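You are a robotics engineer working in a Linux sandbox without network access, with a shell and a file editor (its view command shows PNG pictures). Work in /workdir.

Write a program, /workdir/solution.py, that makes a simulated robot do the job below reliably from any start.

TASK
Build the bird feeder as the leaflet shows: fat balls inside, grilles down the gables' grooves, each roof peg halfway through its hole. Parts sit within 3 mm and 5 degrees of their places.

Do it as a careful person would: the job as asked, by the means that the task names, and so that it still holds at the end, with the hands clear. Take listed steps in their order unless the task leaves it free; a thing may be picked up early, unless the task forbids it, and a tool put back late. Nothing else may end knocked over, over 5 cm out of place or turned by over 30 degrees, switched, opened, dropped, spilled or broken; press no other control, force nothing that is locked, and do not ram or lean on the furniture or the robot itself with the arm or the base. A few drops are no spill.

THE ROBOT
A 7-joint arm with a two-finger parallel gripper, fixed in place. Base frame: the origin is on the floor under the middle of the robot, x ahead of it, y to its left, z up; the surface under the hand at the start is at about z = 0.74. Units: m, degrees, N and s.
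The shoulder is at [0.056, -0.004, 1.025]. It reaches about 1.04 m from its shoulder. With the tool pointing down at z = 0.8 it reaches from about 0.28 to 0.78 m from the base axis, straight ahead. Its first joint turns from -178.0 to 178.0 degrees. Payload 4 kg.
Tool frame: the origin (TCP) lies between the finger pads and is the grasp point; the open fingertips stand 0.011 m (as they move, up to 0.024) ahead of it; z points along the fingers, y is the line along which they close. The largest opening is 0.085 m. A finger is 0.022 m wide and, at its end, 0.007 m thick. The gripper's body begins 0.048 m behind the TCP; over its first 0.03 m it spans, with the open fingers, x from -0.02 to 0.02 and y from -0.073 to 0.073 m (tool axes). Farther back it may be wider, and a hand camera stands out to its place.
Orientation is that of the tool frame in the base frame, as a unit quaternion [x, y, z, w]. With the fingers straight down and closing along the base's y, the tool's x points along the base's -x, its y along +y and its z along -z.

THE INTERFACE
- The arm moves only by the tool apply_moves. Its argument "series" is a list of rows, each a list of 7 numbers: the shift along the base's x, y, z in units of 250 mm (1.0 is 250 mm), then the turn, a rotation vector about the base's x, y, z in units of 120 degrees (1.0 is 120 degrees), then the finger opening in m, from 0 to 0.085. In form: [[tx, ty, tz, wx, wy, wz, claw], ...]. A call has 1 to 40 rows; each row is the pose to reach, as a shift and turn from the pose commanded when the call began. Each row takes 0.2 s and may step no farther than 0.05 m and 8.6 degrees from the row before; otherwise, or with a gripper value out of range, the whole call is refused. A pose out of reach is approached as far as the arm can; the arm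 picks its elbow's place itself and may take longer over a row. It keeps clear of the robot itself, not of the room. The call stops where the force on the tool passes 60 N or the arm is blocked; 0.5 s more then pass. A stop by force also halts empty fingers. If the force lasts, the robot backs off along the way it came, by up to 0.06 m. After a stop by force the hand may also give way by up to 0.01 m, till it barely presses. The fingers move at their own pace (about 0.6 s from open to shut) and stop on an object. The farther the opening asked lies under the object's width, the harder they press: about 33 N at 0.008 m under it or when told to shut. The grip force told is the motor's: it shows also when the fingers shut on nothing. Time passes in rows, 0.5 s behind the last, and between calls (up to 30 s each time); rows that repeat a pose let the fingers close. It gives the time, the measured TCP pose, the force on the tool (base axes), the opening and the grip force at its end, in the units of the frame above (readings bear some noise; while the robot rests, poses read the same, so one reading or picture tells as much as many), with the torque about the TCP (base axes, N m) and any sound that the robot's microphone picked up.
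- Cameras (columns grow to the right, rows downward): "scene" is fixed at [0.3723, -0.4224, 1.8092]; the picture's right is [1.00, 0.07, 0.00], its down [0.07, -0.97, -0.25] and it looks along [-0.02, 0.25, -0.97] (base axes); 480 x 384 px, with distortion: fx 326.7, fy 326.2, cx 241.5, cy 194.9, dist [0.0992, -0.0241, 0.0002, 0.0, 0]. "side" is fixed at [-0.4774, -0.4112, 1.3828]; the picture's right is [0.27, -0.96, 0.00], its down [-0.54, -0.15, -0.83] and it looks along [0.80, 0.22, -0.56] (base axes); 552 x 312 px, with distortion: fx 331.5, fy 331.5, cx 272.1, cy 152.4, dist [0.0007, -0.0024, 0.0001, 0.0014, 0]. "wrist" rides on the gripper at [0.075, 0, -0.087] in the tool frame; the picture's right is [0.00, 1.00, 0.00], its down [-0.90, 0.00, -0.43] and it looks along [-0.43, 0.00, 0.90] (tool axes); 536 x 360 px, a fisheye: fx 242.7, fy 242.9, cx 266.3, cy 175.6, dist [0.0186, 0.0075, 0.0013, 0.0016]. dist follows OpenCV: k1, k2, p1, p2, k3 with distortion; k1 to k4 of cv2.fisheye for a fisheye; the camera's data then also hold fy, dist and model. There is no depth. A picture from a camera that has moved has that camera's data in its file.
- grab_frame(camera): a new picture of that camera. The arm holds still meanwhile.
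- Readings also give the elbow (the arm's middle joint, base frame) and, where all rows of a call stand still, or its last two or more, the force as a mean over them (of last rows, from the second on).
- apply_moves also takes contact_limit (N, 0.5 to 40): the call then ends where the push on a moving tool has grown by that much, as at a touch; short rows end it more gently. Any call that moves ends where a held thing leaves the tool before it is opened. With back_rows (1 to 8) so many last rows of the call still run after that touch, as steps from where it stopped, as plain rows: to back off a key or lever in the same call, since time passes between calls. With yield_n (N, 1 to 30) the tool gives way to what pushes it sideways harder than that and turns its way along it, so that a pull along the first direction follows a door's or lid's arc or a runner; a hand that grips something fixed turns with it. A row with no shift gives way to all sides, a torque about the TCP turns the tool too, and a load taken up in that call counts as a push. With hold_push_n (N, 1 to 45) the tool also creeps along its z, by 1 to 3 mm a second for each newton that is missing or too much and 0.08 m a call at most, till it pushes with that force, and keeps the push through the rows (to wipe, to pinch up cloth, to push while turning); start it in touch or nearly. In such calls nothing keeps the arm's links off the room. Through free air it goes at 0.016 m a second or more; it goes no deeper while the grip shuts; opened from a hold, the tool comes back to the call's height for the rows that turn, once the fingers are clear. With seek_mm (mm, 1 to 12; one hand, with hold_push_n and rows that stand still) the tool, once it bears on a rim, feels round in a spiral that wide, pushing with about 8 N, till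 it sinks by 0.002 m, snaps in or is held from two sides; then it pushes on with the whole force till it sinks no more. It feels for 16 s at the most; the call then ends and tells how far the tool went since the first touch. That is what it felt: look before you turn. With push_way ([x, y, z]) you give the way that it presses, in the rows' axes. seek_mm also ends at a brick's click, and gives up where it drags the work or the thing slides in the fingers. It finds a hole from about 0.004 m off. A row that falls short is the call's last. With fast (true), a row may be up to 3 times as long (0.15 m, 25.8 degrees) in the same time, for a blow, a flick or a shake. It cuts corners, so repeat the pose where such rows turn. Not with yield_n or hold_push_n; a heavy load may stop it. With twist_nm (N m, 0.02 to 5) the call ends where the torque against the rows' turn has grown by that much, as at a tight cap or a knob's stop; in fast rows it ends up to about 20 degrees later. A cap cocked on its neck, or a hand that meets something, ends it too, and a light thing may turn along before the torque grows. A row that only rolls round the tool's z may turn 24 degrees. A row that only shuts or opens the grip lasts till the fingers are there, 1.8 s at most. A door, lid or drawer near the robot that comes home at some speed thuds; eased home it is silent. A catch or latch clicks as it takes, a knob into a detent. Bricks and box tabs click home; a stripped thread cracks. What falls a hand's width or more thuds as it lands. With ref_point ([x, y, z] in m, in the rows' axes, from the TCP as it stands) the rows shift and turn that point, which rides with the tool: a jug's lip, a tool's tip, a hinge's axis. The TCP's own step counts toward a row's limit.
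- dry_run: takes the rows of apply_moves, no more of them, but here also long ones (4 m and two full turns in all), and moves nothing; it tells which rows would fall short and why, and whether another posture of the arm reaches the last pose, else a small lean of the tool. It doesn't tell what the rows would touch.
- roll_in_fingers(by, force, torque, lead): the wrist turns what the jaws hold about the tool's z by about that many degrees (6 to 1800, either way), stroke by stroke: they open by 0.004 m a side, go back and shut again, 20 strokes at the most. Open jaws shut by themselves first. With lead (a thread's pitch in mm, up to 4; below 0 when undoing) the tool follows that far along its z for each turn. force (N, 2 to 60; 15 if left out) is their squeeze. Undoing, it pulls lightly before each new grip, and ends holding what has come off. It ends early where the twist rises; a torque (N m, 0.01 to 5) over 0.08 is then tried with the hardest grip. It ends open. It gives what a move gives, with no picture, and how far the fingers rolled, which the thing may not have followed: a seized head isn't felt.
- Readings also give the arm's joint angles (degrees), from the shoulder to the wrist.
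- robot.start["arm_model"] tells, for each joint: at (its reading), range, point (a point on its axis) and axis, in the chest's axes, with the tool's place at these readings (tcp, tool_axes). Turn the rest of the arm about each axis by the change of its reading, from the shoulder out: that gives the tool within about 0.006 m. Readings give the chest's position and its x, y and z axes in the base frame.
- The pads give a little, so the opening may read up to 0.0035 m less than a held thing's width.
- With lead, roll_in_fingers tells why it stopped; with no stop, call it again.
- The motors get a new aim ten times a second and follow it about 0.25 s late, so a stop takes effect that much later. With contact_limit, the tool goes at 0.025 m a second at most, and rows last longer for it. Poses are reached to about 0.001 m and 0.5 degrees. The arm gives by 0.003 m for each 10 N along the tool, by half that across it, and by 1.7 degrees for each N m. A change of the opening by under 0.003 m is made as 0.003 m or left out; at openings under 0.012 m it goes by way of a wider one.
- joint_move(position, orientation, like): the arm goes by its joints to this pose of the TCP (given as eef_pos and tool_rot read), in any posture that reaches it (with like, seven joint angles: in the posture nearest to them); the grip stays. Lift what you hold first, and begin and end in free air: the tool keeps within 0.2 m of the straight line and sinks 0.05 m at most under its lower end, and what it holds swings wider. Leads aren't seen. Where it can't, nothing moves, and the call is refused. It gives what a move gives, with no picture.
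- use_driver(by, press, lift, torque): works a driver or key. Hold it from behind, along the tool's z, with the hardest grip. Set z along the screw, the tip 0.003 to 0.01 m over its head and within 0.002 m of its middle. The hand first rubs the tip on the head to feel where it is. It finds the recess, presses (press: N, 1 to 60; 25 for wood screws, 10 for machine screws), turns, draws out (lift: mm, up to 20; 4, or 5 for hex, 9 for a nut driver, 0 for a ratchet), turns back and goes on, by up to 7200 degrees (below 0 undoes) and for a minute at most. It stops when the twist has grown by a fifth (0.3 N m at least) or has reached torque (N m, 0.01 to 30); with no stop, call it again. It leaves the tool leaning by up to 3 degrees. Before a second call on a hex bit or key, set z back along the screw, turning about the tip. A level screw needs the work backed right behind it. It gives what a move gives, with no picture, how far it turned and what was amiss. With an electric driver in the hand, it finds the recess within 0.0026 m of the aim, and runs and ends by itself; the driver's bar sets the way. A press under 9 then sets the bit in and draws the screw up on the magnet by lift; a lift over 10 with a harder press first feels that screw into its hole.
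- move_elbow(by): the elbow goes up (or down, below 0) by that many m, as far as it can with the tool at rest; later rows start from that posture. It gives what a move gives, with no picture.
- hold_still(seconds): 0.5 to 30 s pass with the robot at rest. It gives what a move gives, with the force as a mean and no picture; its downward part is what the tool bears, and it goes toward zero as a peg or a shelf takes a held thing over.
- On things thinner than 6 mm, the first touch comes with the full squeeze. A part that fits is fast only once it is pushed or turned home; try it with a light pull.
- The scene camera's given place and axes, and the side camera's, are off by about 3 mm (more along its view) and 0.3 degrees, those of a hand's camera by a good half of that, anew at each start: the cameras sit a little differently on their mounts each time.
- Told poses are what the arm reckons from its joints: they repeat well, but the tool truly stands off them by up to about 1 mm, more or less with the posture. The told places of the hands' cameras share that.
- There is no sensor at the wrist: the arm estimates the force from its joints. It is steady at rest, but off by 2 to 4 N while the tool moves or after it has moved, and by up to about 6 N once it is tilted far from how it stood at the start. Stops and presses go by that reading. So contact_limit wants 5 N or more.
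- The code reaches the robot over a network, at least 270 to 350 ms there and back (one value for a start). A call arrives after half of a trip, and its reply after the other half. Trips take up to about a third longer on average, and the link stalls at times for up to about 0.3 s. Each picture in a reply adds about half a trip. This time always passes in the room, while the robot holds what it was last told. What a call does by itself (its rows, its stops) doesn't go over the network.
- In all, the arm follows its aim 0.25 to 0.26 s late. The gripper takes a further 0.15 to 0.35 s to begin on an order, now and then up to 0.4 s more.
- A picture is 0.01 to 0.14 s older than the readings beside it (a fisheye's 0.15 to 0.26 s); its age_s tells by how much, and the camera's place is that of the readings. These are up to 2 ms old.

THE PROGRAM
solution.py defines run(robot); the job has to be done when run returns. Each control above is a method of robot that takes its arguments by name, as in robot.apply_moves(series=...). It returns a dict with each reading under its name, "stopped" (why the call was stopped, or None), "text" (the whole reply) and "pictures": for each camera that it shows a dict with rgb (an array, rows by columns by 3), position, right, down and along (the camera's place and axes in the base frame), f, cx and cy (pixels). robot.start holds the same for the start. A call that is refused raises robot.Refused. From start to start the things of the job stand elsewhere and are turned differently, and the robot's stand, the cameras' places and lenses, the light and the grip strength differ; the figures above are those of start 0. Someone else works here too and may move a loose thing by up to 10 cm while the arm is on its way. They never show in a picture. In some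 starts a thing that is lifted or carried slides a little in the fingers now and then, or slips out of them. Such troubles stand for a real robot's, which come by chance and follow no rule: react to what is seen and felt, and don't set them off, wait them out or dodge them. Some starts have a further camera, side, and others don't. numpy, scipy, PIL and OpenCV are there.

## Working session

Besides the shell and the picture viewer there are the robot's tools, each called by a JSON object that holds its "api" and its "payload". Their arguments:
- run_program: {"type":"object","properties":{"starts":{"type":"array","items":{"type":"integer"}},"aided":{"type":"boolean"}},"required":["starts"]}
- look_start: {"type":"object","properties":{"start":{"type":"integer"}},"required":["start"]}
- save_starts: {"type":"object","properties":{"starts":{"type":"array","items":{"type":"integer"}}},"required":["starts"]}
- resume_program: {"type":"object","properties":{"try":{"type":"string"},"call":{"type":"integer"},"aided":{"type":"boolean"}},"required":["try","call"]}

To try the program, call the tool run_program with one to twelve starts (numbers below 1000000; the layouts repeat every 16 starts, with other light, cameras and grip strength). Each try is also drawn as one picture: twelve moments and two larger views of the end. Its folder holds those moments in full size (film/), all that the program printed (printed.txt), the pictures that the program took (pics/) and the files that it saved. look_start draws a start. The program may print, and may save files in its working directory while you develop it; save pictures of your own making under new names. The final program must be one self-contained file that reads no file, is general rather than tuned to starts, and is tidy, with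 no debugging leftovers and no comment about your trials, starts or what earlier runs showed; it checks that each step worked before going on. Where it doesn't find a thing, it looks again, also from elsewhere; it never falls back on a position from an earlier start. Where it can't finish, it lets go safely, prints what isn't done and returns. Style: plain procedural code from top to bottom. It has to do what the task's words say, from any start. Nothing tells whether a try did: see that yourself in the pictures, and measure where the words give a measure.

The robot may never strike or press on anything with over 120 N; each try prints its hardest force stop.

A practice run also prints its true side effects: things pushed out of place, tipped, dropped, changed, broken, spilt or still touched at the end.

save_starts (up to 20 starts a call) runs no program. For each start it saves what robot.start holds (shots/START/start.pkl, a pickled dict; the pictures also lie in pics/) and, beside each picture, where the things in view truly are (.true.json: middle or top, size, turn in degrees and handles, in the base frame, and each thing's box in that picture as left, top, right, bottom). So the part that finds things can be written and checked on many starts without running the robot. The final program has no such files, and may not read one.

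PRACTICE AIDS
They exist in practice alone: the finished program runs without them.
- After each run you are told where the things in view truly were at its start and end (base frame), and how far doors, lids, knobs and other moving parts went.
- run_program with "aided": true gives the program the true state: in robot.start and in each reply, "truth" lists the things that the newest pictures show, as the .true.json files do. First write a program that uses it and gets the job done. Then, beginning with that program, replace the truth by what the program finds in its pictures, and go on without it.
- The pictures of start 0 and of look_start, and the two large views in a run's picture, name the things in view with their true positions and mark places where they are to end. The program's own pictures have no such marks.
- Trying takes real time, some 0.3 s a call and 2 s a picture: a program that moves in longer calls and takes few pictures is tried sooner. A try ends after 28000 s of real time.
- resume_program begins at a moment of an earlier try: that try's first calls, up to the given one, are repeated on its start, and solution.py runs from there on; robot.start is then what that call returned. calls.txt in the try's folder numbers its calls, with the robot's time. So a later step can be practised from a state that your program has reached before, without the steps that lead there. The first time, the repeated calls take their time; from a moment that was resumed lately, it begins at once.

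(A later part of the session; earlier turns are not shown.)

```bash
cd /workdir && cat src/d_motion.py src/e_find.py
```

```text
# ---------------------------------------------------------------- moving the arm

SHOULDER, UPPER_ARM, FOREARM, WRIST = np.array([60.0, 0.0, 1025.0]), 420.8, 314.3, 309.5
TABLE_EDGE = -265
FELL_SHORT = "the arm fell short"
PARKED = shift(0, -170, 270) @ facing(270)
LEAFLET_STAND = np.vstack([rectangle(-190, 350, 122, 400, TABLE), rectangle(-190, 350, 270, 400, 235)])
ROOM = [box(-405, 900, TABLE_EDGE, 400, -100, TABLE), box(-370, 370, -225, 115, TABLE, BOARD), LEAFLET_STAND,
        apply(shift(-490) @ turn(z=13.9), box(-200, 0, -1100, 600, -100, 900))]


class Trouble(Exception):
    """A step didn't go as planned."""


def angles_of(T):
    """The heading, lean and roll of a tool pose; the heading runs through the turns that the wrist can make."""
    pointing = T[:3, 2]
    axis = np.cross(-Z, pointing)
    swing = axis / (norm(axis) + 1e-9) * np.degrees(np.arccos(np.clip(-pointing[2], -1, 1)))
    heading = bearing(-(turn(*-swing) @ T)[:3, 0])
    wrist = T[:3, 3] - WRIST * pointing
    inward = 270 + wrap(bearing(apply(inv(S.bench), SHOULDER) - wrist) - 270)
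    roll, lean, _ = apply(turn(z=-heading), swing)
    return np.array([inward + wrap(heading - inward), -lean, roll])


def posture(T, reach=716):
    """The joint angles that reach a tool pose with the elbow up, or None if it's too near a limit."""
    B = S.bench @ T
    wrist = B[:3, 3] - WRIST * B[:3, 2] - SHOULDER
    span = norm(wrist)
    if not 250 < span < reach:
        return None
    elbow = np.degrees(np.arccos((span ** 2 - UPPER_ARM ** 2 - FOREARM ** 2) / (2 * UPPER_ARM * FOREARM)))
    shoulder = np.degrees(np.arccos(wrist[2] / span)
                          - np.arccos((UPPER_ARM ** 2 + span ** 2 - FOREARM ** 2) / (2 * UPPER_ARM * span)))
    hand = (turn(z=bearing(wrist)) @ turn(y=shoulder + elbow))[:3, :3].T @ B[:3, :3]
    twist, bend = bearing(hand[:, 2]), np.degrees(np.arccos(np.clip(hand[2, 2], -1, 1)))
    spin = wrap(180 - bearing((-hand[2, 0], hand[2, 1])))
    if not 12 < bend < 112 or abs(twist) > max(85, 45 + bend) or abs(spin) > 165:
        return None
    return [bearing(wrist), shoulder, 0.0, elbow, -twist, bend, spin]


def read(reply):
    base = shift(*1000 * np.array(reply["eef_pos"]))
    base[:3, :3] = Rotation.from_quat(reply["tool_rot"]).as_matrix()
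    S.reply, S.tool, S.width = reply, inv(S.bench) @ base, 1000 * reply["width"]


def pose_along(steps, T):
    """The pose on a chain of steps that lies nearest to T."""
    poses = [nudge(A, difference(A, B) * share) for A, B in zip(steps, steps[1:])
             for share in np.linspace(0, 1, 2 + int(8 * norm(difference(A, B))))]
    return min(poses, key=lambda P: norm(difference(P, T)))


def move(*targets, opening=None, pace=40.0, rest=0, give=8.0, **options):
    """Goes straight from pose to pose, so many mm a row. Gives None, or why it stopped short.

    S.aim follows the commanded pose; give is how far the arm may be pressed off it."""
    S.opening = S.opening if opening is None else float(np.clip(opening, 0, 85))
    steps = [S.aim]
    for target in targets or [S.aim]:
        start, way = steps[-1], difference(steps[-1], target)
        count = int(max(1, np.ceil(norm(way[:3]) / pace), np.ceil(norm(way[3:]) / min(8, pace / 4))))
        steps += [nudge(start, way * k / count) for k in range(1, count + 1)]
    steps += steps[-1:] * rest
    for first in range(0, len(steps) - 1, 20):
        chain = [S.aim] + steps[first + 1:first + 21]
        rows = [difference(S.bench @ S.aim, S.bench @ T) / (250, 250, 250, 120, 120, 120) for T in chain[1:]]
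        read(S.robot.apply_moves(series=[row.tolist() + [S.opening / 1000] for row in rows], **options))
        error = difference(chain[-1], S.tool)
        if S.reply["stopped"] and "contact_limit" in options and norm(S.reply["ft_force"]) < 45:
            S.aim = pose_along(chain, S.tool)
        elif S.reply["stopped"] or norm(error) > 8:
            note('   short', error, p6(chain[-1])[:3], angles_of(chain[-1]), S.reply['joint angles'], p6(S.tool)[:3], angles_of(S.tool), S.reply['text'][-260:].replace('\n', ' '))
            S.aim = S.tool
        else:
            if norm(error) > min(give, 4): note('   off aim', error, give)
            S.aim = chain[-1] if norm(error) < give else S.tool
            continue
        return S.reply["stopped"] or FELL_SHORT
    return None


def swing_to(T):
    """Goes by the joints to a pose in free air, and so into the usual posture."""
    goal = S.bench @ T
    read(S.robot.joint_move(position=(goal[:3, 3] / 1000).tolist(), like=[float(q) for q in posture(T)],
                            orientation=Rotation.from_matrix(goal[:3, :3]).as_quat().tolist()))
    S.aim = T


def surroundings(but=None):
    """Everything on the bench that the hand must keep clear of."""
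    solids = ROOM + S.racks + S.unexplored
    for part in S.parts:
        if part.pose is not None and part is not S.held and part is not but:
            solids = solids + placed(part.pose, part.kind.hulls)
    return obstacle_set(solids)


def carried_solids():
    return hand_solids(S.width) + (placed(S.grip, S.held.kind.hulls) if S.held else [])


def routes(A, B, obstacles):
    """Ways from A to B that keep their distance from everything, the lowest and shortest first."""
    solids, start, end = carried_solids(), angles_of(A), angles_of(B)
    length = max(norm(B[:3, 3] - A[:3, 3]), 2.5 * norm(end - start), 1.0)
    first, last = (min(15.0, clearance(T, solids, obstacles) - 1.5) for T in (A, B))
    detours = product((0, 20, 45, 75, 110, 150, 200), (0, -50, -100, -160, 50), (0.35, 0.1, 0.0), (0, 1))
    room = min(A[1, 3], B[1, 3]) - TABLE_EDGE if S.held else np.inf
    detours = sorted(detours, key=lambda d: 1.5 * d[0] + max(-d[1], 3 * d[1]) - 20 * d[2] + 70 * d[3]
                     + 400 * (-d[1] > max(0, room - 30)))
    for unchecked, (up, aside, slope, upright) in product((0, 0.25), detours):
        rise = np.array([0, aside, up])
        height = max(norm(rise), 2.5 * upright * norm([start[1:], end[1:]], axis=1).max())
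        corners = np.array([(0, 0), (slope, 1), (1 - slope, 1), (1, 0)])
        stations = [(a + (b - a) * k / count, k == count) for a, b in zip(corners, corners[1:])
                    for count in [int(np.ceil(norm((b - a) * (length, height)) / 18))] for k in range(1, count + 1)]
        path = []
        for k, ((share, lift), corner) in enumerate(stations):
            angles = (start + share * (end - start)) * (1 - upright * lift * np.array([0, 1, 1]))
            T = shift(*A[:3, 3] + share * (B - A)[:3, 3] + lift * rise) @ facing(*angles)
            gap = clearance(T, solids, obstacles) if posture(T, 728) or k < unchecked * len(stations) else -np.inf
            wanted = min(first + share * length / 4, last + (1 - share) * length / 4) + lift * abs(aside) / 4
            if gap < min(15.0, wanted):
                break
            path += [T] * int(corner or k % 2 or gap < 25) + [T] * int(corner and gap < 25)
        else:
            yield path


def risen(T, obstacles):
    """A pose itself or, if it reaches in among other things, the nearest free one straight above it."""
    solids = carried_solids()
    if clearance(T, solids, obstacles) > 0.5:
        return T
    return next((P for up in range(10, 140, 10) for P in [shift(z=up) @ T] if clearance(P, solids, obstacles) > 12), T)


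def travel(target, opening=None):
    """Takes the hand and its load to a pose, clear of everything. Where the arm falls short, it goes another way."""
    obstacles = surroundings()
    if target is not PARKED and not any(routes(risen(S.aim, obstacles), risen(target, obstacles), obstacles)):
        travel(PARKED)
    for skipped in (0, 4, 14):
        A, B = risen(S.aim, obstacles), risen(target, obstacles)
        paths = list(islice(routes(A, B, obstacles), skipped + 1))
        if not paths:
            note('   no way', p6(A)[:3], angles_of(A), p6(B)[:3], angles_of(B), bool(posture(A)), bool(posture(B)), clearance(A, carried_solids(), obstacles), clearance(B, carried_solids(), obstacles))
            raise Trouble("no free way")
        way_out, way_down = [A, A] * (A is not S.aim), [B, target] * (B is not target)
        stopped = move(*way_out, *paths[-1], *way_down, opening=opening, give=2.0)
        if stopped != FELL_SHORT:
            break
    if stopped:
        raise Trouble(stopped)


def look(camera="wrist"):
    return make_view(S.robot.grab_frame(camera=camera)["pictures"][camera], S.width)


def look_at(point, distance, heading=270, lean=0, roll=0, blockers=()):
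    """A wrist picture of a point, from about so far beyond the fingers, as near that way as the arm can stand."""
    obstacles, solids = surroundings(), carried_solids()
    changes = product((0, 40, 90), (0, -25, 25, -50, 50), (0, -12, 12, -25, 25, -38, 38), (0, -12, 12, -25, 25))
    changes = sorted(changes, key=lambda c: norm(np.multiply(c, (0.4, 0.6, 1, 1))))
    stands = [shift(*point) @ facing(*np.add((heading, lean, roll), change)) @ shift(-35, 0, -distance - farther)
              for farther, *change in changes]
    poses = (T for screens, T in product((list(blockers), []), stands)
             if posture(T) and not hidden(np.array([point]), (T @ MOUNT)[:3, 3], screens, 2)[0]
             and clearance(T, solids, obstacles) > 16)
    for T in islice(poses, 8):
        if any(routes(risen(S.aim, obstacles), T, obstacles)):
            travel(T)
            if abs(S.reply["joint angles"][2]) > 25:
                before = S.reply["joint angles"][:3]
                read(S.robot.move_elbow(by=0.2))
                note('   elbow', before, S.reply["joint angles"][:3], difference(S.aim, S.tool), S.reply['text'][:60].replace('\n', ' '))
            return look()
    raise Trouble("no place to look from")


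# ---------------------------------------------------------------- finding things

OVERVIEW = [((-60, -90, -10), 200, 180, 0), ((-280, -60, -10), 200, 180, 10), ((-270, -130, -10), 200, 270, -15),
            ((-250, -20, -10), 200, 300, -25), ((0, -170, -10), 170, 270, 0), ((300, -150, -10), 190, 270, 0),
            ((330, -60, -10), 190, 360, 0)]
FLOOR_VIEWS = [((60, 0, 0), 100, 360, 0), ((-40, 0, 0), 100, 360, 15), ((0, 0, 0), 90, 270, -25),
               ((-70, 0, 0), 90, 180, -5), ((50, 0, 0), 110, 180, 30)]
UNEXPLORED = [box(-400, -190, -260, 115, BOARD, 140), box(-400, 560, -260, 115, BOARD, 45)]
NARROW = (2.5, 1.7, 1.2, 0.9, 0.9)


def part_of(kind):
    return Record(kind=kind, pose=None, seat=None, home=None, slot=None, looks=0, last_seen=None, tried=[], doubted=[])


def blockers(part):
    """The planes of all that may hide a part."""
    planes = [planes_of(points) for points in S.racks]
    for other in S.parts:
        pose = S.tool @ S.grip if other is S.held else other.pose
        if other is not part and pose is not None:
            planes += moved_planes(pose, other.kind.hull_planes)
    return planes


def plainest(kind, T):
    """The same pose of a round part, without any turn about its own round axis."""
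    if not kind.round_about:
        return T
    x, z = T[:3, 0] if kind.round_about == "x" else X, T[:3, 2] if kind.round_about == "z" else Z
    y = np.cross(z, x) / norm(np.cross(z, x))
    plain = T.copy()
    plain[:3, :3] = np.c_[x, y, np.cross(x, y)] if kind.round_about == "x" else np.c_[np.cross(y, z), y, z]
    return plain


def settled(kind, T):
    """The nearest pose in which a part rests level on one of its supports."""
    steepest = abs(T[2, :3]).argmax()
    T = nudge(T, np.r_[0, 0, 0, np.degrees(np.cross(T[:3, steepest] * np.sign(T[2, steepest]), Z))])
    return shift(z=min(np.subtract(kind.levels, apply(T, kind.shape.points)[:, 2].min()), key=abs)) @ T


def grounded(kind, T):
    """A measured pose, raised so that the part doesn't sink into the table, the board or the floor that it lies on."""
    x, y, z = apply(T, kind.shape.points).T
    ground = np.select([(abs(x) < 158) & (abs(y) < 78), (abs(x) < 368) & (abs(y + 55) < 168)], [0, BOARD], TABLE)
    sunk = ground - z
    return shift(z=max(sunk[sunk < 4].max(initial=0), 0)) @ T


def middle_of(part):
    return apply(part.pose, part.kind.shape.points.mean(axis=0))


def slack_of(kind, T):
    """How far a first guess of a pose may be off."""
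    return kind.slack if abs(T[2, 2]) > 0.998 or "z" in kind.round_about else (6, 6, 6, 7, 7, 7)


def guesses_for(kind, views, others, near):
    """First guesses of where a part lies, each with how its score compares to the best one's."""
    alike = [points for other in others if other.kind.colour == kind.colour
             for points in placed(other.pose, other.kind.hulls)]
    lists = [likely_places(kind, views, [] if kind is GABLE else alike, S.searches > 0)]
    if near is not None and kind is not BALL:
        lists.append(fallen_places(kind, views, alike, near))
    return [(score / places[0][0], T) for places in lists for score, T in places]


def overlap(kind, T, others, solids=()):
    """The share of a part's core at T that lies in other parts or in solids. Pockets in the floor are left free."""
    taken, points = [planes_of(points) for points in solids], apply(T, kind.shape.points)
    for other in others:
        grow = -6 if other is S.floor else 4 * (other.kind.colour == kind.colour)
        taken += [planes - (0, 0, 0, grow) for planes in moved_planes(other.pose, other.kind.hull_planes)]
    return max([(depth_in(planes, (points + points.mean(axis=0)) / 2) > 0).mean() for planes in taken], default=0)


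def identify(kind, views, near=None, enough=0.36):
    """Gives a pose to as many missing parts of a kind as the views show. Round near, one may lie in any attitude."""
    for part in [part for part in S.parts if part.kind is kind and part.pose is None]:
        others = [other for other in S.parts if other.pose is not None and other is not S.held]
        barred, found = S.racks + [LEAFLET_STAND, box(kind.reach, 900, -300, 400, -100, 200)], []
        for score, guess in guesses_for(kind, views, others, near):
            close = sorted([view for view in views if project(view, guess[:3, 3])[1]],
                           key=lambda view: norm(camera_of(view)[:3, 3] - guess[:3, 3]))[:4]
            pose, support = best_fit(kind, guess, close, blockers(part), slack_of(kind, guess), None, 6, kind.twins)
            lowest = apply(pose, kind.shape.points)[:, 2].min()
            possible = overlap(kind, pose, others, barred) < 0.2 and lowest > TABLE - 8
            note('   candidate', kind.name, p6(pose), round(score, 2), round(support, 2), possible)
            score /= 1 if near is None else 1 + (norm((pose[:3, 3] - near)[:2]) / 220) ** 2
            score *= 0.3 ** sum(norm((pose - doubted)[:3, 3]) < 15 for doubted in part.doubted)
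            if possible and support > enough:
                found.append((support * np.sqrt(score), plainest(kind, pose)))
        if not found:
            return
        part.pose = max(found, key=lambda entry: entry[0])[1]
        note('found', kind.name, p6(part.pose), off(kind, part.pose))


def set_bench(T):
    """Moves the bench frame to the level pose nearest to T."""
    level = shift(*T[:2, 3]) @ turn(z=bearing(T[:3, 0]))
    S.bench, S.aim, S.tool = S.bench @ level, inv(level) @ S.aim, inv(level) @ S.tool


def find_floor():
    """Takes the hand over the feeder's floor and puts the bench frame there."""
    views = [make_view(picture, S.width) for picture in S.robot.start["pictures"].values()]
    for attempt in range(4):
        set_bench(floor_guesses(views)[0] if attempt == 0 else inv(S.bench) @ shift(z=776) @ floor_guesses(views)[0])
        over = shift(0, -120, 250) @ facing(270)
        lifted = shift(z=max(0, 250 - S.aim[2, 3])) @ S.aim
        if posture(over) and not move(lifted, shift(*over[:3, 3] - lifted[:3, 3]) @ lifted):
            swing_to(over)
            view = look()
            S.white = board_white(view, np.eye(4))
            if S.white is not None:
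                pose, support = fit(FLOOR, np.eye(4), [view], (15, 15, 4, 0.1, 0.1, 4),
                                    widths=(12, 9, 7, 5, 3.5, 2.5, 1.7, 1.2, 0.9))
                note('floor', p6(pose), support)
                if support > 0.5:
                    set_bench(pose)
                    return view
        S.bench, S.aim = shift(z=776), inv(shift(z=776)) @ S.bench @ S.aim
        move(shift(y=(120, -240, 120, 0)[attempt], z=40) @ S.aim)
        views = [look(), look("scene")]
    raise Trouble("the feeder's floor wasn't found")


def survey():
    """Looks over the whole bench, learns how the wrist camera sits and finds the parts."""
    views = [find_floor()] + [look_at(*entry) for entry in OVERVIEW + FLOOR_VIEWS]
    S.floor.pose = S.floor_measured = calibrate(FLOOR, np.eye(4), views)
    note('calibrated', p6(S.floor.pose), p6(S.mount_error))
    for kind in (ROOF, GABLE, GRILLE, PERCH, BALL, PEG, SEED_CUP, NUT_CUP):
        identify(kind, views[:1 + len(OVERVIEW)])
        if missing(kind):
            search(kind)
        for part in S.parts:
            if part.kind is kind and part.pose is not None:
                part.slot = settled(kind, part.pose)
                S.racks += placed(part.slot, kind.rack)
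    S.unexplored = []


def missing(kind):
    return sum(part.kind is kind and part.pose is None for part in S.parts)


def search(kind, near=None):
    """Looks for missing parts of a kind: first round a place, if one is given, then over the whole bench."""
    before = missing(kind)
    rounds = [[((near[0], near[1], -10), 190, heading, 0) for heading in (180, 270, 360)]] if near is not None else []
    rounds += [OVERVIEW, [((x, y, -10), 190, heading, lean) for x, y, heading, lean in (
        (330, 20, 180, 0), (400, -150, 300, 0), (100, -180, 200, 0), (0, 60, 270, 0), (-150, -190, 340, 0),
        (-330, -180, 200, 0), (-340, 40, 270, -10), (-340, 40, 180, 0))]]
    for places, enough in zip(rounds, (0.52, 0.45, 0.36)[-len(rounds):]):
        S.searches += 1
        identify(kind, [look_at(*entry) for entry in places], near, enough)
        if missing(kind) < before:
            return


def locate(part, expected=None):
    """Measures a part from two sides. It counts as level, or as expected, unless it clearly isn't."""
    kind, others = part.kind, blockers(part)
    sides = np.add(kind.sides, ((0, 0), (20, 0), (-20, 8))[part.looks % 3])
    sides, part.looks = sorted(sides, key=lambda side: abs(side[0] - angles_of(S.aim)[0])), part.looks + 1
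    distance = 60 + 0.4 * np.ptp(kind.shape.points, axis=0).max()
    views = [look_at(middle_of(part), distance, *side, blockers=others) for side in sides]
    slack, twins = (slack_of(kind, part.pose), kind.twins) if expected is None else (np.minimum(kind.slack, 2.5), ())
    pose = best_fit(kind, part.pose, views, others, slack, twins=twins)[0]
    pose, support = fit(kind, pose, views, np.add(slack, 0.02), pose, others, NARROW)
    expected = settled(kind, plainest(kind, pose)) if expected is None else expected
    plain, nearly = fit(kind, expected, views, (1.5, 1.5, 1, 0.05, 0.05, 1), None, others, NARROW)
    note('   loose', p6(pose), round(support, 2), 'plain', round(nearly, 2))
    if nearly > 0.88 * support:
        pose, support = plain, nearly
    latest = fit(kind, pose, views[-1:], (1, 1, 1, 0.3, 0.3, 0.3), None, others, NARROW)[1]
    note('located', kind.name, p6(pose), round(support, 2), round(latest, 2), off(kind, pose))
    alike = [other for other in S.parts if other.kind is kind and other is not part and other.seat is not None]
    if support < 0.38 or latest < 0.25 or overlap(kind, pose, alike) > 0.2:
        lose(part, f"the {kind.name} isn't where it was")
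    pose = pose if part.seat is not None else grounded(kind, pose)
    part.pose = grooves_forward(pose, views, others) if kind is GABLE else plainest(kind, pose)
    return views


def lose(part, why):
    """Gives up a part's pose, so that it is looked for anew."""
    part.doubted.append(part.pose)
    part.pose, part.seat, part.last_seen = None, None, part.pose[:3, 3]
    raise Trouble(why)
```

```bash
cd /workdir && cat src/f_handle.py
```

```text
# ---------------------------------------------------------------- taking and fitting parts

FINGER_ROOM = np.array(list(product((-14, 0, 14), (-50, -40, 40, 50), (-25, -10, 5))))
SPOTS = sorted(product(range(-315, 330, 45), (-190, -135), (BOARD,)), key=lambda spot: abs(spot[0] + 60))
SPOTS += [(x, 0, 0) for x in (0, 45, -45)]
PECKS = np.array([0.35 * np.sqrt(k) * np.array([np.cos(2.4 * k), np.sin(2.4 * k)]) for k in range(18)])


def standing_gables():
    gables = [part for part in S.parts if part.kind is GABLE and part.seat is not None]
    return sorted(gables, key=lambda gable: gable.seat[0, 3])


def seat_pose(kind, seat):
    """Where a seat is now: on the floor, between the gables or in one of them."""
    gables = standing_gables()
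    if kind is PEG:
        gable = gables[int(seat[0, 3] > 0)]
        return gable.pose @ inv(gable.seat) @ seat
    if kind in (GRILLE, ROOF):
        height = 100 if kind is GRILLE else 142
        left, right = (apply(inv(S.floor.pose) @ gable.pose, height * Z) for gable in gables)
        return S.floor.pose @ shift(*(left + right) / 2 - height * Z) @ turn(z=bearing(right - left)) @ seat
    return S.floor.pose @ seat


def way_in(kind, seat):
    """For the last stretch: where the hand leaves the part, the way it goes there and where it waits before."""
    pose = seat_pose(kind, seat)
    way = pose[:3, 0] if kind is PEG else -S.floor.pose[:3, 2]
    end = shift(*-kind.short * way) @ pose
    wait = -23 * way + 22 * Z if kind is PEG else (-0.35 * seat[0, 3] * (kind is BALL), 0, kind.entry + 24)
    return end, way, shift(*wait) @ end


def tilt_of(T):
    return np.degrees(np.arccos(np.clip(-T[2, 2], -1, 1)))


def best_spin(kind, pose, hold, opening, lifts, obstacles, extra=lambda T: 0, margin=1.0):
    """Of the equal ways to lay a hold on a part, the handiest one that keeps clear: its cost and its spin."""
    solids, best = hand_solids(opening), (np.inf, None)
    tools = [pose @ spin @ hold for spin in kind.spins]
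    options = [(0.35 * tilt_of(T) + 0.02 * abs(angles_of(T)[0] - 270), T, spin)
               for T, spin in zip(tools, kind.spins) if tilt_of(T) < 66 and posture(T)]
    for cost, T, spin in sorted(options, key=lambda option: option[0]):
        if cost > best[0]:
            break
        path = [T, T @ shift(z=-20), T @ shift(z=-45)] + [shift(*lift) @ T for lift in lifts]
        gap = clearance(T, solids, obstacles)
        if gap > margin and all(posture(P) and posture(shift(y=8) @ P) for P in path):
            gap = min([gap] + [clearance(P, solids, obstacles) for P in path[1:]])
            cost += 3 * max(0, 7 - gap) + 40 * max(0, 1 - gap) + extra(T)
            if gap > margin and cost < best[0]:
                best = cost, spin
    return best


def best_landing(kind, seat, hold, obstacles):
    """The cost and spin of the handiest way to seat a part with this hold."""
    end, way, wait = way_in(kind, seat)
    lifts = [(wait - end)[:3, 3], -(kind.entry + 5) * way, -0.5 * kind.entry * way]
    return best_spin(kind, end, hold.tool, hold.width + 7, lifts, obstacles)


def ways_to_take(part, holds, obstacles, views, margin):
    """Those of some grasps by which the hand can take a part from a pose. One that has failed costs more."""
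    def risk(T):
        failed = sum(np.exp(-(norm(turn_between(T, tried)) / 25) ** 2) for tried in part.tried)
        return 30 * failed + (60 * clutter(views, apply(T, FINGER_ROOM)) if part.kind is BALL and views else 0)

    plans = []
    for hold, gape in product(holds, (part.kind.gape, part.kind.gape / 2)):
        opening = min(85, hold.width + gape)
        cost, spin = best_spin(part.kind, part.pose, hold.tool, opening, [35 * Z], obstacles, risk, margin)
        if spin is not None:
            cost += hold.cost + 1.5 * (part.kind.gape - gape)
            plans.append(Record(cost=cost, hold=hold, spin=spin, opening=opening))
    return plans


def plan_grasp(part, seat, views):
    """The handiest grasp that both takes a part and sets it on a seat, or None."""
    obstacles = surroundings(part)
    plans = ways_to_take(part, part.kind.grasps, obstacles, views, 1.0)
    totals = [plan.cost + best_landing(part.kind, seat, plan.hold, obstacles)[0] for plan in plans]
    return plans[np.argmin(totals)] if min(totals, default=np.inf) < np.inf else None


def holding():
    return abs(S.width - S.hold.width) < 5 and S.width > 1.2 and S.reply["finger_force"] > 3


def take(part, plan):
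    """Grips a part as planned and lifts it clear."""
    kind, others = part.kind, blockers(part)
    part.tried.append(part.pose @ plan.spin @ plan.hold.tool)
    travel(part.tried[-1] @ shift(z=-45), plan.opening)
    pose, support = fit(kind, part.pose, [look()], (0.7, 0.7, 0.5, 0.2, 0.2, 0.4), None, others, NARROW)
    note('last look', difference(part.pose, pose), round(support, 2), off(kind, pose))
    if 0 < support < 0.3:
        part.tried.pop()
        raise Trouble(f"the {kind.name} has moved")
    tool = pose @ plan.spin @ plan.hold.tool
    if move(tool, pace=5, contact_limit=8) and norm((S.tool - tool)[:3, 3]) > 2.5:
        move(S.aim @ shift(z=-45), pace=10)
        raise Trouble(f"the hand met something on its way to the {kind.name}")
    move(opening=plan.hold.width - kind.squeeze)
    move(rest=1)
    S.held, S.hold, part.pose = part, plan.hold, pose @ plan.spin
    part.home = part.pose if part.seat is None else part.home
    S.grip = S.grip_taken = shift(*(inv(S.tool) @ tool)[:3, 3] * (1, 0, 1)) @ inv(plan.hold.tool)
    note('gripped', round(S.width, 1), S.reply['finger_force'], difference(S.tool, tool))
    if not holding():
        let_go(plan.opening)
        lose(part, f"the fingers missed the {kind.name}")
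    part.tried, part.doubted, part.looks = [], [], 0
    rise, part.seat = 35 + (kind.entry if part.seat is not None else 0), None
    stopped = move(shift(z=rise) @ S.aim, pace=6)
    if stopped:
        raise Trouble(stopped)


def let_go(opening):
    """Opens the fingers and draws them off the part."""
    move(opening=opening)
    move(rest=1)
    S.held = None
    move(S.aim @ shift(z=-20), S.aim @ shift(z=-45), pace=8)


def check_grip(view):
    """Measures how the held part sits in the fingers now. Gives whether it has slid or turned since the last look."""
    kind, tool, others = S.held.kind, tool_of(view), blockers(S.held)
    shown, whole = (len(visible_edges(kind, tool @ S.grip, view, screens)[0]) for screens in (others, []))
    if shown < 0.7 * whole:
        note('   unseen', kind.name, shown, whole)
        return False
    pose, support = fit(kind, tool @ S.grip_taken, [view], np.add(kind.play, 0.01), tool, others, NARROW)
    slid, better = best_fit(kind, tool @ S.grip, [view], others, kind.sliding, tool, 14) if kind.sliding else (pose, 0)
    note('grip', difference(S.grip_taken, inv(tool) @ pose), round(support, 2), difference(S.grip_taken, inv(tool) @ slid), round(better, 2), off(kind, pose))
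    if better > 1.15 * support + 0.03:
        pose, support, S.grip_taken = slid, better, inv(tool) @ slid
    if not holding() or (kind.sliding and support < 0.25):
        raise Trouble(f"the {kind.name} isn't in the fingers as it was")
    before, S.grip = S.grip, inv(tool) @ pose
    change = difference(before, S.grip)
    return norm(change[:3]) > 3 or norm(change[3:]) > 2.5


def swung(angle):
    """The grip of a grille that has swung by so much between the finger pads."""
    return shift(z=11) @ turn(y=angle) @ shift(z=-11) @ S.grip_taken


def swing_seen(view):
    """How far the grille has swung, told by where a gable's green begins beyond its lower corner."""
    angles = np.arange(-8, 12, 0.25)
    corners = np.array([apply(tool_of(view) @ swung(angle), (84, 0, -40)) for angle in angles])
    green = sample(colour_map(view, "green"), project(view, corners)[0][None])[0]
    note('   swing', angles[np.argmax(np.r_[green[:-1] > 0.5, True])], ''.join(str(int(9 * g)) for g in green[::2]))
    return angles[np.argmax(np.r_[green[:-1] > 0.5, True])]


def measure_swing(level):
    """The camera sees a held grille only edge on, so its corner is shown against the top of a gable."""
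    gable = max(standing_gables(), key=lambda gable: (inv(level) @ gable.pose)[0, 3])
    hover = shift(*apply(gable.pose, (-4, 0, 175)) - apply(level, (84, 0, -40))) @ level
    for _ in range(4):
        travel(hover @ inv(S.grip))
        angle = swing_seen(look())
        S.grip = S.grip_taken = swung(angle)
        note('   swung', difference(inv(GRILLE.grasps[0].tool), S.grip), off(GRILLE, S.tool @ S.grip))
        if not holding() or tilt_of(level @ inv(S.grip)) > 22:
            break
        if abs(angle) < 3.5:
            return
    raise Trouble("the grille isn't in the fingers as it was")


def floor_now(views):
    """The floor's pose as the views show it, or as it was if they show too little of it."""
    others = [planes - (0, 0, 0, 3) for planes in blockers(S.floor)]
    samples = sum(len(visible_edges(FLOOR, S.floor_measured, view, others)[0]) for view in views)
    if samples < 60:
        return S.floor.pose
    pose, support = fit(FLOOR, S.floor_measured, views, (0.8, 0.8, 0.3, 0.04, 0.04, 0.3), None, others, (3.5,) + NARROW)
    note('site', difference(S.floor_measured, pose), round(support, 2), samples)
    if support > 0.4:
        return pose
    pose, better = best_fit(FLOOR, pose, views, others, (25, 25, 0.3, 0.04, 0.04, 6), tries=20)
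    note('   site again', difference(S.floor_measured, pose), round(better, 2))
    if samples < 150 or better < max(0.5, 1.5 * support):
        return S.floor.pose
    S.floor_measured = pose
    return pose


def check_site(views):
    """Measures the floor and the standing gables afresh; what is fitted already goes along with the floor."""
    S.floor.pose = floor_now(views)
    for part in S.parts:
        if part.seat is not None:
            part.pose = S.floor.pose @ part.seat
    for gable in standing_gables():
        spread = (0.6, 0.6, 0.4, 0.05, 0.15, 0.4)
        pose, support = fit(GABLE, gable.pose, views, spread, gable.pose, blockers(gable), NARROW)
        note('   gable', difference(gable.pose, pose), round(support, 2))
        if support > 0.3:
            gable.pose = pose


def line_up(target, tip, way):
    """Brings the tool to a pose so closely that the tip, given in the tool's frame, is on its line."""
    stopped = move(target, pace=4, contact_limit=8)
    for _ in range(4):
        miss, twist = apply(target, tip) - apply(S.tool, tip), turn_between(S.tool, target) @ way
        miss, twist = miss - (miss @ way) * way, twist * (abs(twist) > 0.2) * (S.held.kind in (PERCH, GRILLE, ROOF))
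        if stopped or (norm(miss) < 0.35 and not twist):
            break
        stopped = move(nudge(S.aim, 0.7 * np.r_[miss, twist * way]))
    return stopped


def first_steps(kind, end, way, camera):
    """The poses by which a part gets its first hold. A long part dips one corner in, wiggles it outward into its
    place and is then levelled. A peg leans its gable over a little and circles till that drops onto it."""
    lead = kind.lead_in
    if kind is PEG:
        radii = np.sqrt(np.linspace(0, 1, 50)) * 1.7
        spiral = [(4, r * np.cos(15 * r), r * np.sin(15 * r)) for r in radii]
        return [end @ shift(depth - kind.entry, u, v) for depth, u, v in [(-2, 0, 0)] + spiral + [(4, 0, 0)]]
    if lead is None:
        return [shift(*-(kind.entry - depth) * way) @ end for depth in (-1.5, min(6, kind.entry - 1))]
    pivot = shift(*np.multiply(lead.corner, (np.sign(apply(inv(end), camera)[0]), 1, 1)))
    side = np.sign(pivot[0, 3])
    wiggles = [(out, lead.wiggle * (-1) ** k) for k, out in enumerate(np.linspace(-3.5, -1, 5)) if lead.wiggle]
    places = [(-lead.margin, 0, -2, lead.tilt)]
    places += [(out, across, lead.depth, lead.tilt) for out, across in [(-lead.margin, 0)] + wiggles + [(lead.push, 0)]]
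    places += [(lead.push, 0, lead.depth, 0), (0, 0, lead.depth, 0)]
    return [end @ shift(side * out, across, kind.entry - depth) @ pivot @ turn(y=side * tilt) @ inv(pivot)
            for out, across, depth, tilt in places]


def leaning_pose(gable, views):
    """A standing gable's pose in the views, free to lean along the floor."""
    return best_fit(GABLE, gable.pose, views, blockers(gable), (0.4, 0.4, 0.3, 0.1, 2, 0.3))[0]


def gable_gives_way(view, seat):
    """Whether a peg pushes its gable over instead of going into it."""
    gable = standing_gables()[int(seat[0, 3] > 0)]
    pose = leaning_pose(gable, [view])
    note('   gives', apply(inv(gable.pose) @ pose, 125 * Z) - 125 * Z, off(GABLE, pose))
    return apply(inv(gable.pose) @ pose, 125 * Z)[0] > 2.5


def advance(goal, way, beyond, pace, limit):
    """Goes along a way till the tool is so far beyond a goal, or meets something. Gives why it stopped short."""
    left = (goal - S.tool)[:3, 3] @ way + beyond
    return move(shift(*left * way) @ S.aim, pace=pace, contact_limit=limit) if left > 1 else None


def put(part, seat):
    """Carries the held part to its seat, feels it in and lets go."""
    kind = part.kind
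    spin = best_landing(kind, seat, S.hold, surroundings())[1]
    if spin is None:
        raise Trouble(f"the {kind.name} can't be fitted as it is held")
    shifted, allowed = True, 0 if kind is PEG else 3
    for attempt, (u, v) in enumerate({"roof peg": 3 * PECKS[:10], "grille": PECKS[:7]}.get(kind.name, PECKS)):
        end, way, wait = way_in(kind, seat)
        if kind is GRILLE:
            measure_swing(end @ spin)
        if attempt == 0 or kind is GRILLE:
            travel(wait @ spin @ inv(S.grip))
            check_grip(look())
        if shifted or attempt % 5 == 0 or kind is GRILLE:
            move(shift(*-(kind.entry + 5) * way) @ end @ spin @ inv(S.grip), pace=5, contact_limit=8)
            view = look()
            check_grip(view)
            check_site([view])
            end, way, _ = way_in(kind, seat)
        end, hold = end @ (shift(0, u, v) if kind is PEG else shift(u, v)), spin @ inv(S.grip)
        steps = [pose @ hold for pose in first_steps(kind, end, way, (end @ hold @ MOUNT)[:3, 3])]
        tip = apply(inv(hold), kind.tip)
        stopped = line_up(steps[0], tip, way)
        note('   lined', apply(inv(end) @ S.tool, tip) - kind.tip, turn_between(steps[0], S.tool))
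        lag = shift(*(S.aim - steps[0])[:3, 3])
        stopped = stopped or move(*[lag @ step for step in steps[1:]], pace=1.5, contact_limit=8 if kind is PEG else 6)
        shifted = False
        if not stopped:
            view = look()
            shifted = swing_seen(view) > 3 if kind is GRILLE else check_grip(view)
            shifted = shifted or (kind is PEG and gable_gives_way(view, seat))
        if not (stopped or shifted):
            advance(end @ hold, way, -4, 3, 9) or advance(end @ hold, way, 8 if kind is PEG else 4, 1, 6)
        left = (end @ hold - S.tool)[:3, 3] @ way
        note('put', attempt, round(left, 2), apply(inv(end) @ S.tool, tip) - kind.tip, turn_between(end @ hold, S.tool), S.reply['ft_force'], bool(stopped), shifted)
        if not holding():
            raise Trouble(f"the {kind.name} left the fingers")
        allowed += 4 * (left < kind.entry - 4 and kind is not PEG)
        if left < min(allowed, max(3, kind.entry - 4), 15) and not shifted:
            if kind is PEG:
                move(shift(*min(0, left + 1) * way) @ S.aim, pace=2)
            part.pose, part.seat, part.looks = plainest(kind, S.tool @ S.grip), seat, 0
            let_go(S.hold.width + 7)
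            return
        move(shift(*-(kind.entry + 4 - left) * way) @ S.aim, pace=4)
    raise Trouble(f"the {kind.name} doesn't go in")


def put_back(part):
    """Sets the held part down where it lay before. A grille that has swung levels itself on the board."""
    hold = S.hold.tool if part.kind is GRILLE else inv(S.grip)
    spin = best_spin(part.kind, part.home, hold, min(85, S.hold.width + 7), [34 * Z], surroundings(),
                     lambda T: 0.2 * norm(turn_between(T, S.aim)))[1]
    part.pose = part.home if spin is None else part.home @ spin
    home = part.pose @ hold
    above = risen(shift(z=34) @ home, surroundings())
    travel(above)
    for u, v in 2 * PECKS[:14]:
        move(shift(u, v) @ above, pace=6)
        advance(home, -Z, 2, 2, 7)
        if part.kind not in (GABLE, GRILLE) or (S.tool - home)[2, 3] < 8:
            break
    let_go(S.hold.width + part.kind.gape)


def free_stands(part, obstacles):
    """Free poses in which a part can be set down: in a rack of its kind, on the board or on the feeder's floor."""
    kind = part.kind
    slots = [other.slot for other in S.parts if other.kind is kind and other.slot is not None]
    for pose, slot, yaw in product(kind.in_rack, slots, (0, 180)):
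        T = slot @ turn(z=yaw) @ pose
        if clearance(shift(z=4 if pose[2, 2] < 1 else 30) @ T, kind.hulls, obstacles) > 2:
            yield T
    for stand in kind.stands:
        points = apply(stand, kind.shape.points)
        centred = shift(*-(points.min(axis=0) + points.max(axis=0))[:2] / 2, 2 - points[:, 2].min()) @ stand
        poses = (shift(*spot) @ centred for spot in SPOTS)
        yield from islice((T for T in poses if clearance(shift(z=12) @ T, kind.hulls, obstacles) > 11), 5)


def plan_regrasp(part, seat, views):
    """How to take a part that lies awkwardly and where to set it down, so that a few more moves get it to its seat."""
    kind, obstacles = part.kind, surroundings(part)
    holds = kind.grasps + kind.regrasps
    plans, stands = ways_to_take(part, holds, obstacles, views, -2.5), list(free_stands(part, obstacles))
    if not plans or not stands:
        return None, None
    landings = [[best_spin(kind, stand, hold.tool, min(85, hold.width + kind.gape), [40 * Z], obstacles)
                 for hold in holds] for stand in stands]
    costs = np.array([[cost for cost, _ in row] for row in landings])
    to_seat = [best_landing(kind, seat, hold, obstacles)[0] for hold in kind.grasps]
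    once_held = seating = np.r_[to_seat, np.full(len(kind.regrasps), np.inf)]
    for _ in range(3):
        from_stand = (costs + [hold.cost for hold in holds] + once_held).min(axis=1)
        by_stand = costs + from_stand[:, None] + 80
        once_held = np.minimum(seating, by_stand.min(axis=0))
    columns = [next(k for k, hold in enumerate(holds) if hold is plan.hold) for plan in plans]
    totals = by_stand[:, columns] + [plan.cost for plan in plans]
    row, choice = np.unravel_index(totals.argmin(), totals.shape)
    if totals.min() == np.inf:
        return None, None
    note('regrasp', round(totals.min()), len(plans), len(stands), len(holds))
    return plans[choice], stands[row] @ landings[row][columns[choice]][1]


def set_aside(part, seat, views):
    """Moves a part that can't go straight to its seat to a better place."""
    plan, stand = plan_regrasp(part, seat, views)
    if plan is None and part.looks % 3 == 0:
        lose(part, f"there is no way to grip the {part.kind.name}")
    if plan is None:
        raise Trouble(f"there is no way to grip the {part.kind.name}")
    note('stand', p6(stand), plan.hold.width, round(plan.cost, 1), angles_of(part.pose @ plan.spin @ plan.hold.tool), angles_of(stand @ plan.hold.tool))
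    take(part, plan)
    travel(shift(z=40) @ stand @ inv(S.grip))
    check_grip(look())
    part.home = stand
    put_back(part)


def misfit(part):
    """How far a part is off its seat, in mm and degrees. Ways in which its hole or grooves hold it count for less."""
    seat = seat_pose(PEG, part.seat) if part.kind is PEG else S.floor.pose @ part.seat
    free = {"roof peg": (1, 0.5, 0.3), "grille": (0.6, 1, 1)}.get(part.kind.name, 1)
    twins = [np.eye(4)] + [turn(z=180)] * (part.kind is not GABLE)
    angle = min(norm(turn_between(plainest(part.kind, seat @ twin), part.pose)) for twin in twins)
    return norm((seat - part.pose)[:3, 3] * free), angle


def push_peg(part):
    """Pushes a started peg on with the shut fingers until it is halfway through its hole."""
    end = seat_pose(PEG, part.seat)
    tools = [end @ shift(-28 - 11, 0, fingertip(0) - 5) @ facing(heading) for heading in (0, 180)]
    tool = min([T for T in tools if posture(T)], key=lambda T: norm(turn_between(T, S.aim)))
    way = end[:3, 0]
    start = shift(*-28 * way) @ tool
    travel(shift(z=40) @ start, opening=0)
    move(rest=2)
    if not move(start, pace=5, contact_limit=8):
        move(tool, pace=1.5, contact_limit=9, rest=2)
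    note('pushed', difference(S.tool, tool), S.reply['ft_force'])
    part.pose = plainest(PEG, shift(*(S.tool - tool)[:3, 3] @ way * way) @ end)
    move(shift(*-8 * way) @ S.aim, shift(*45 * Z - 8 * way) @ S.aim, pace=8)
```

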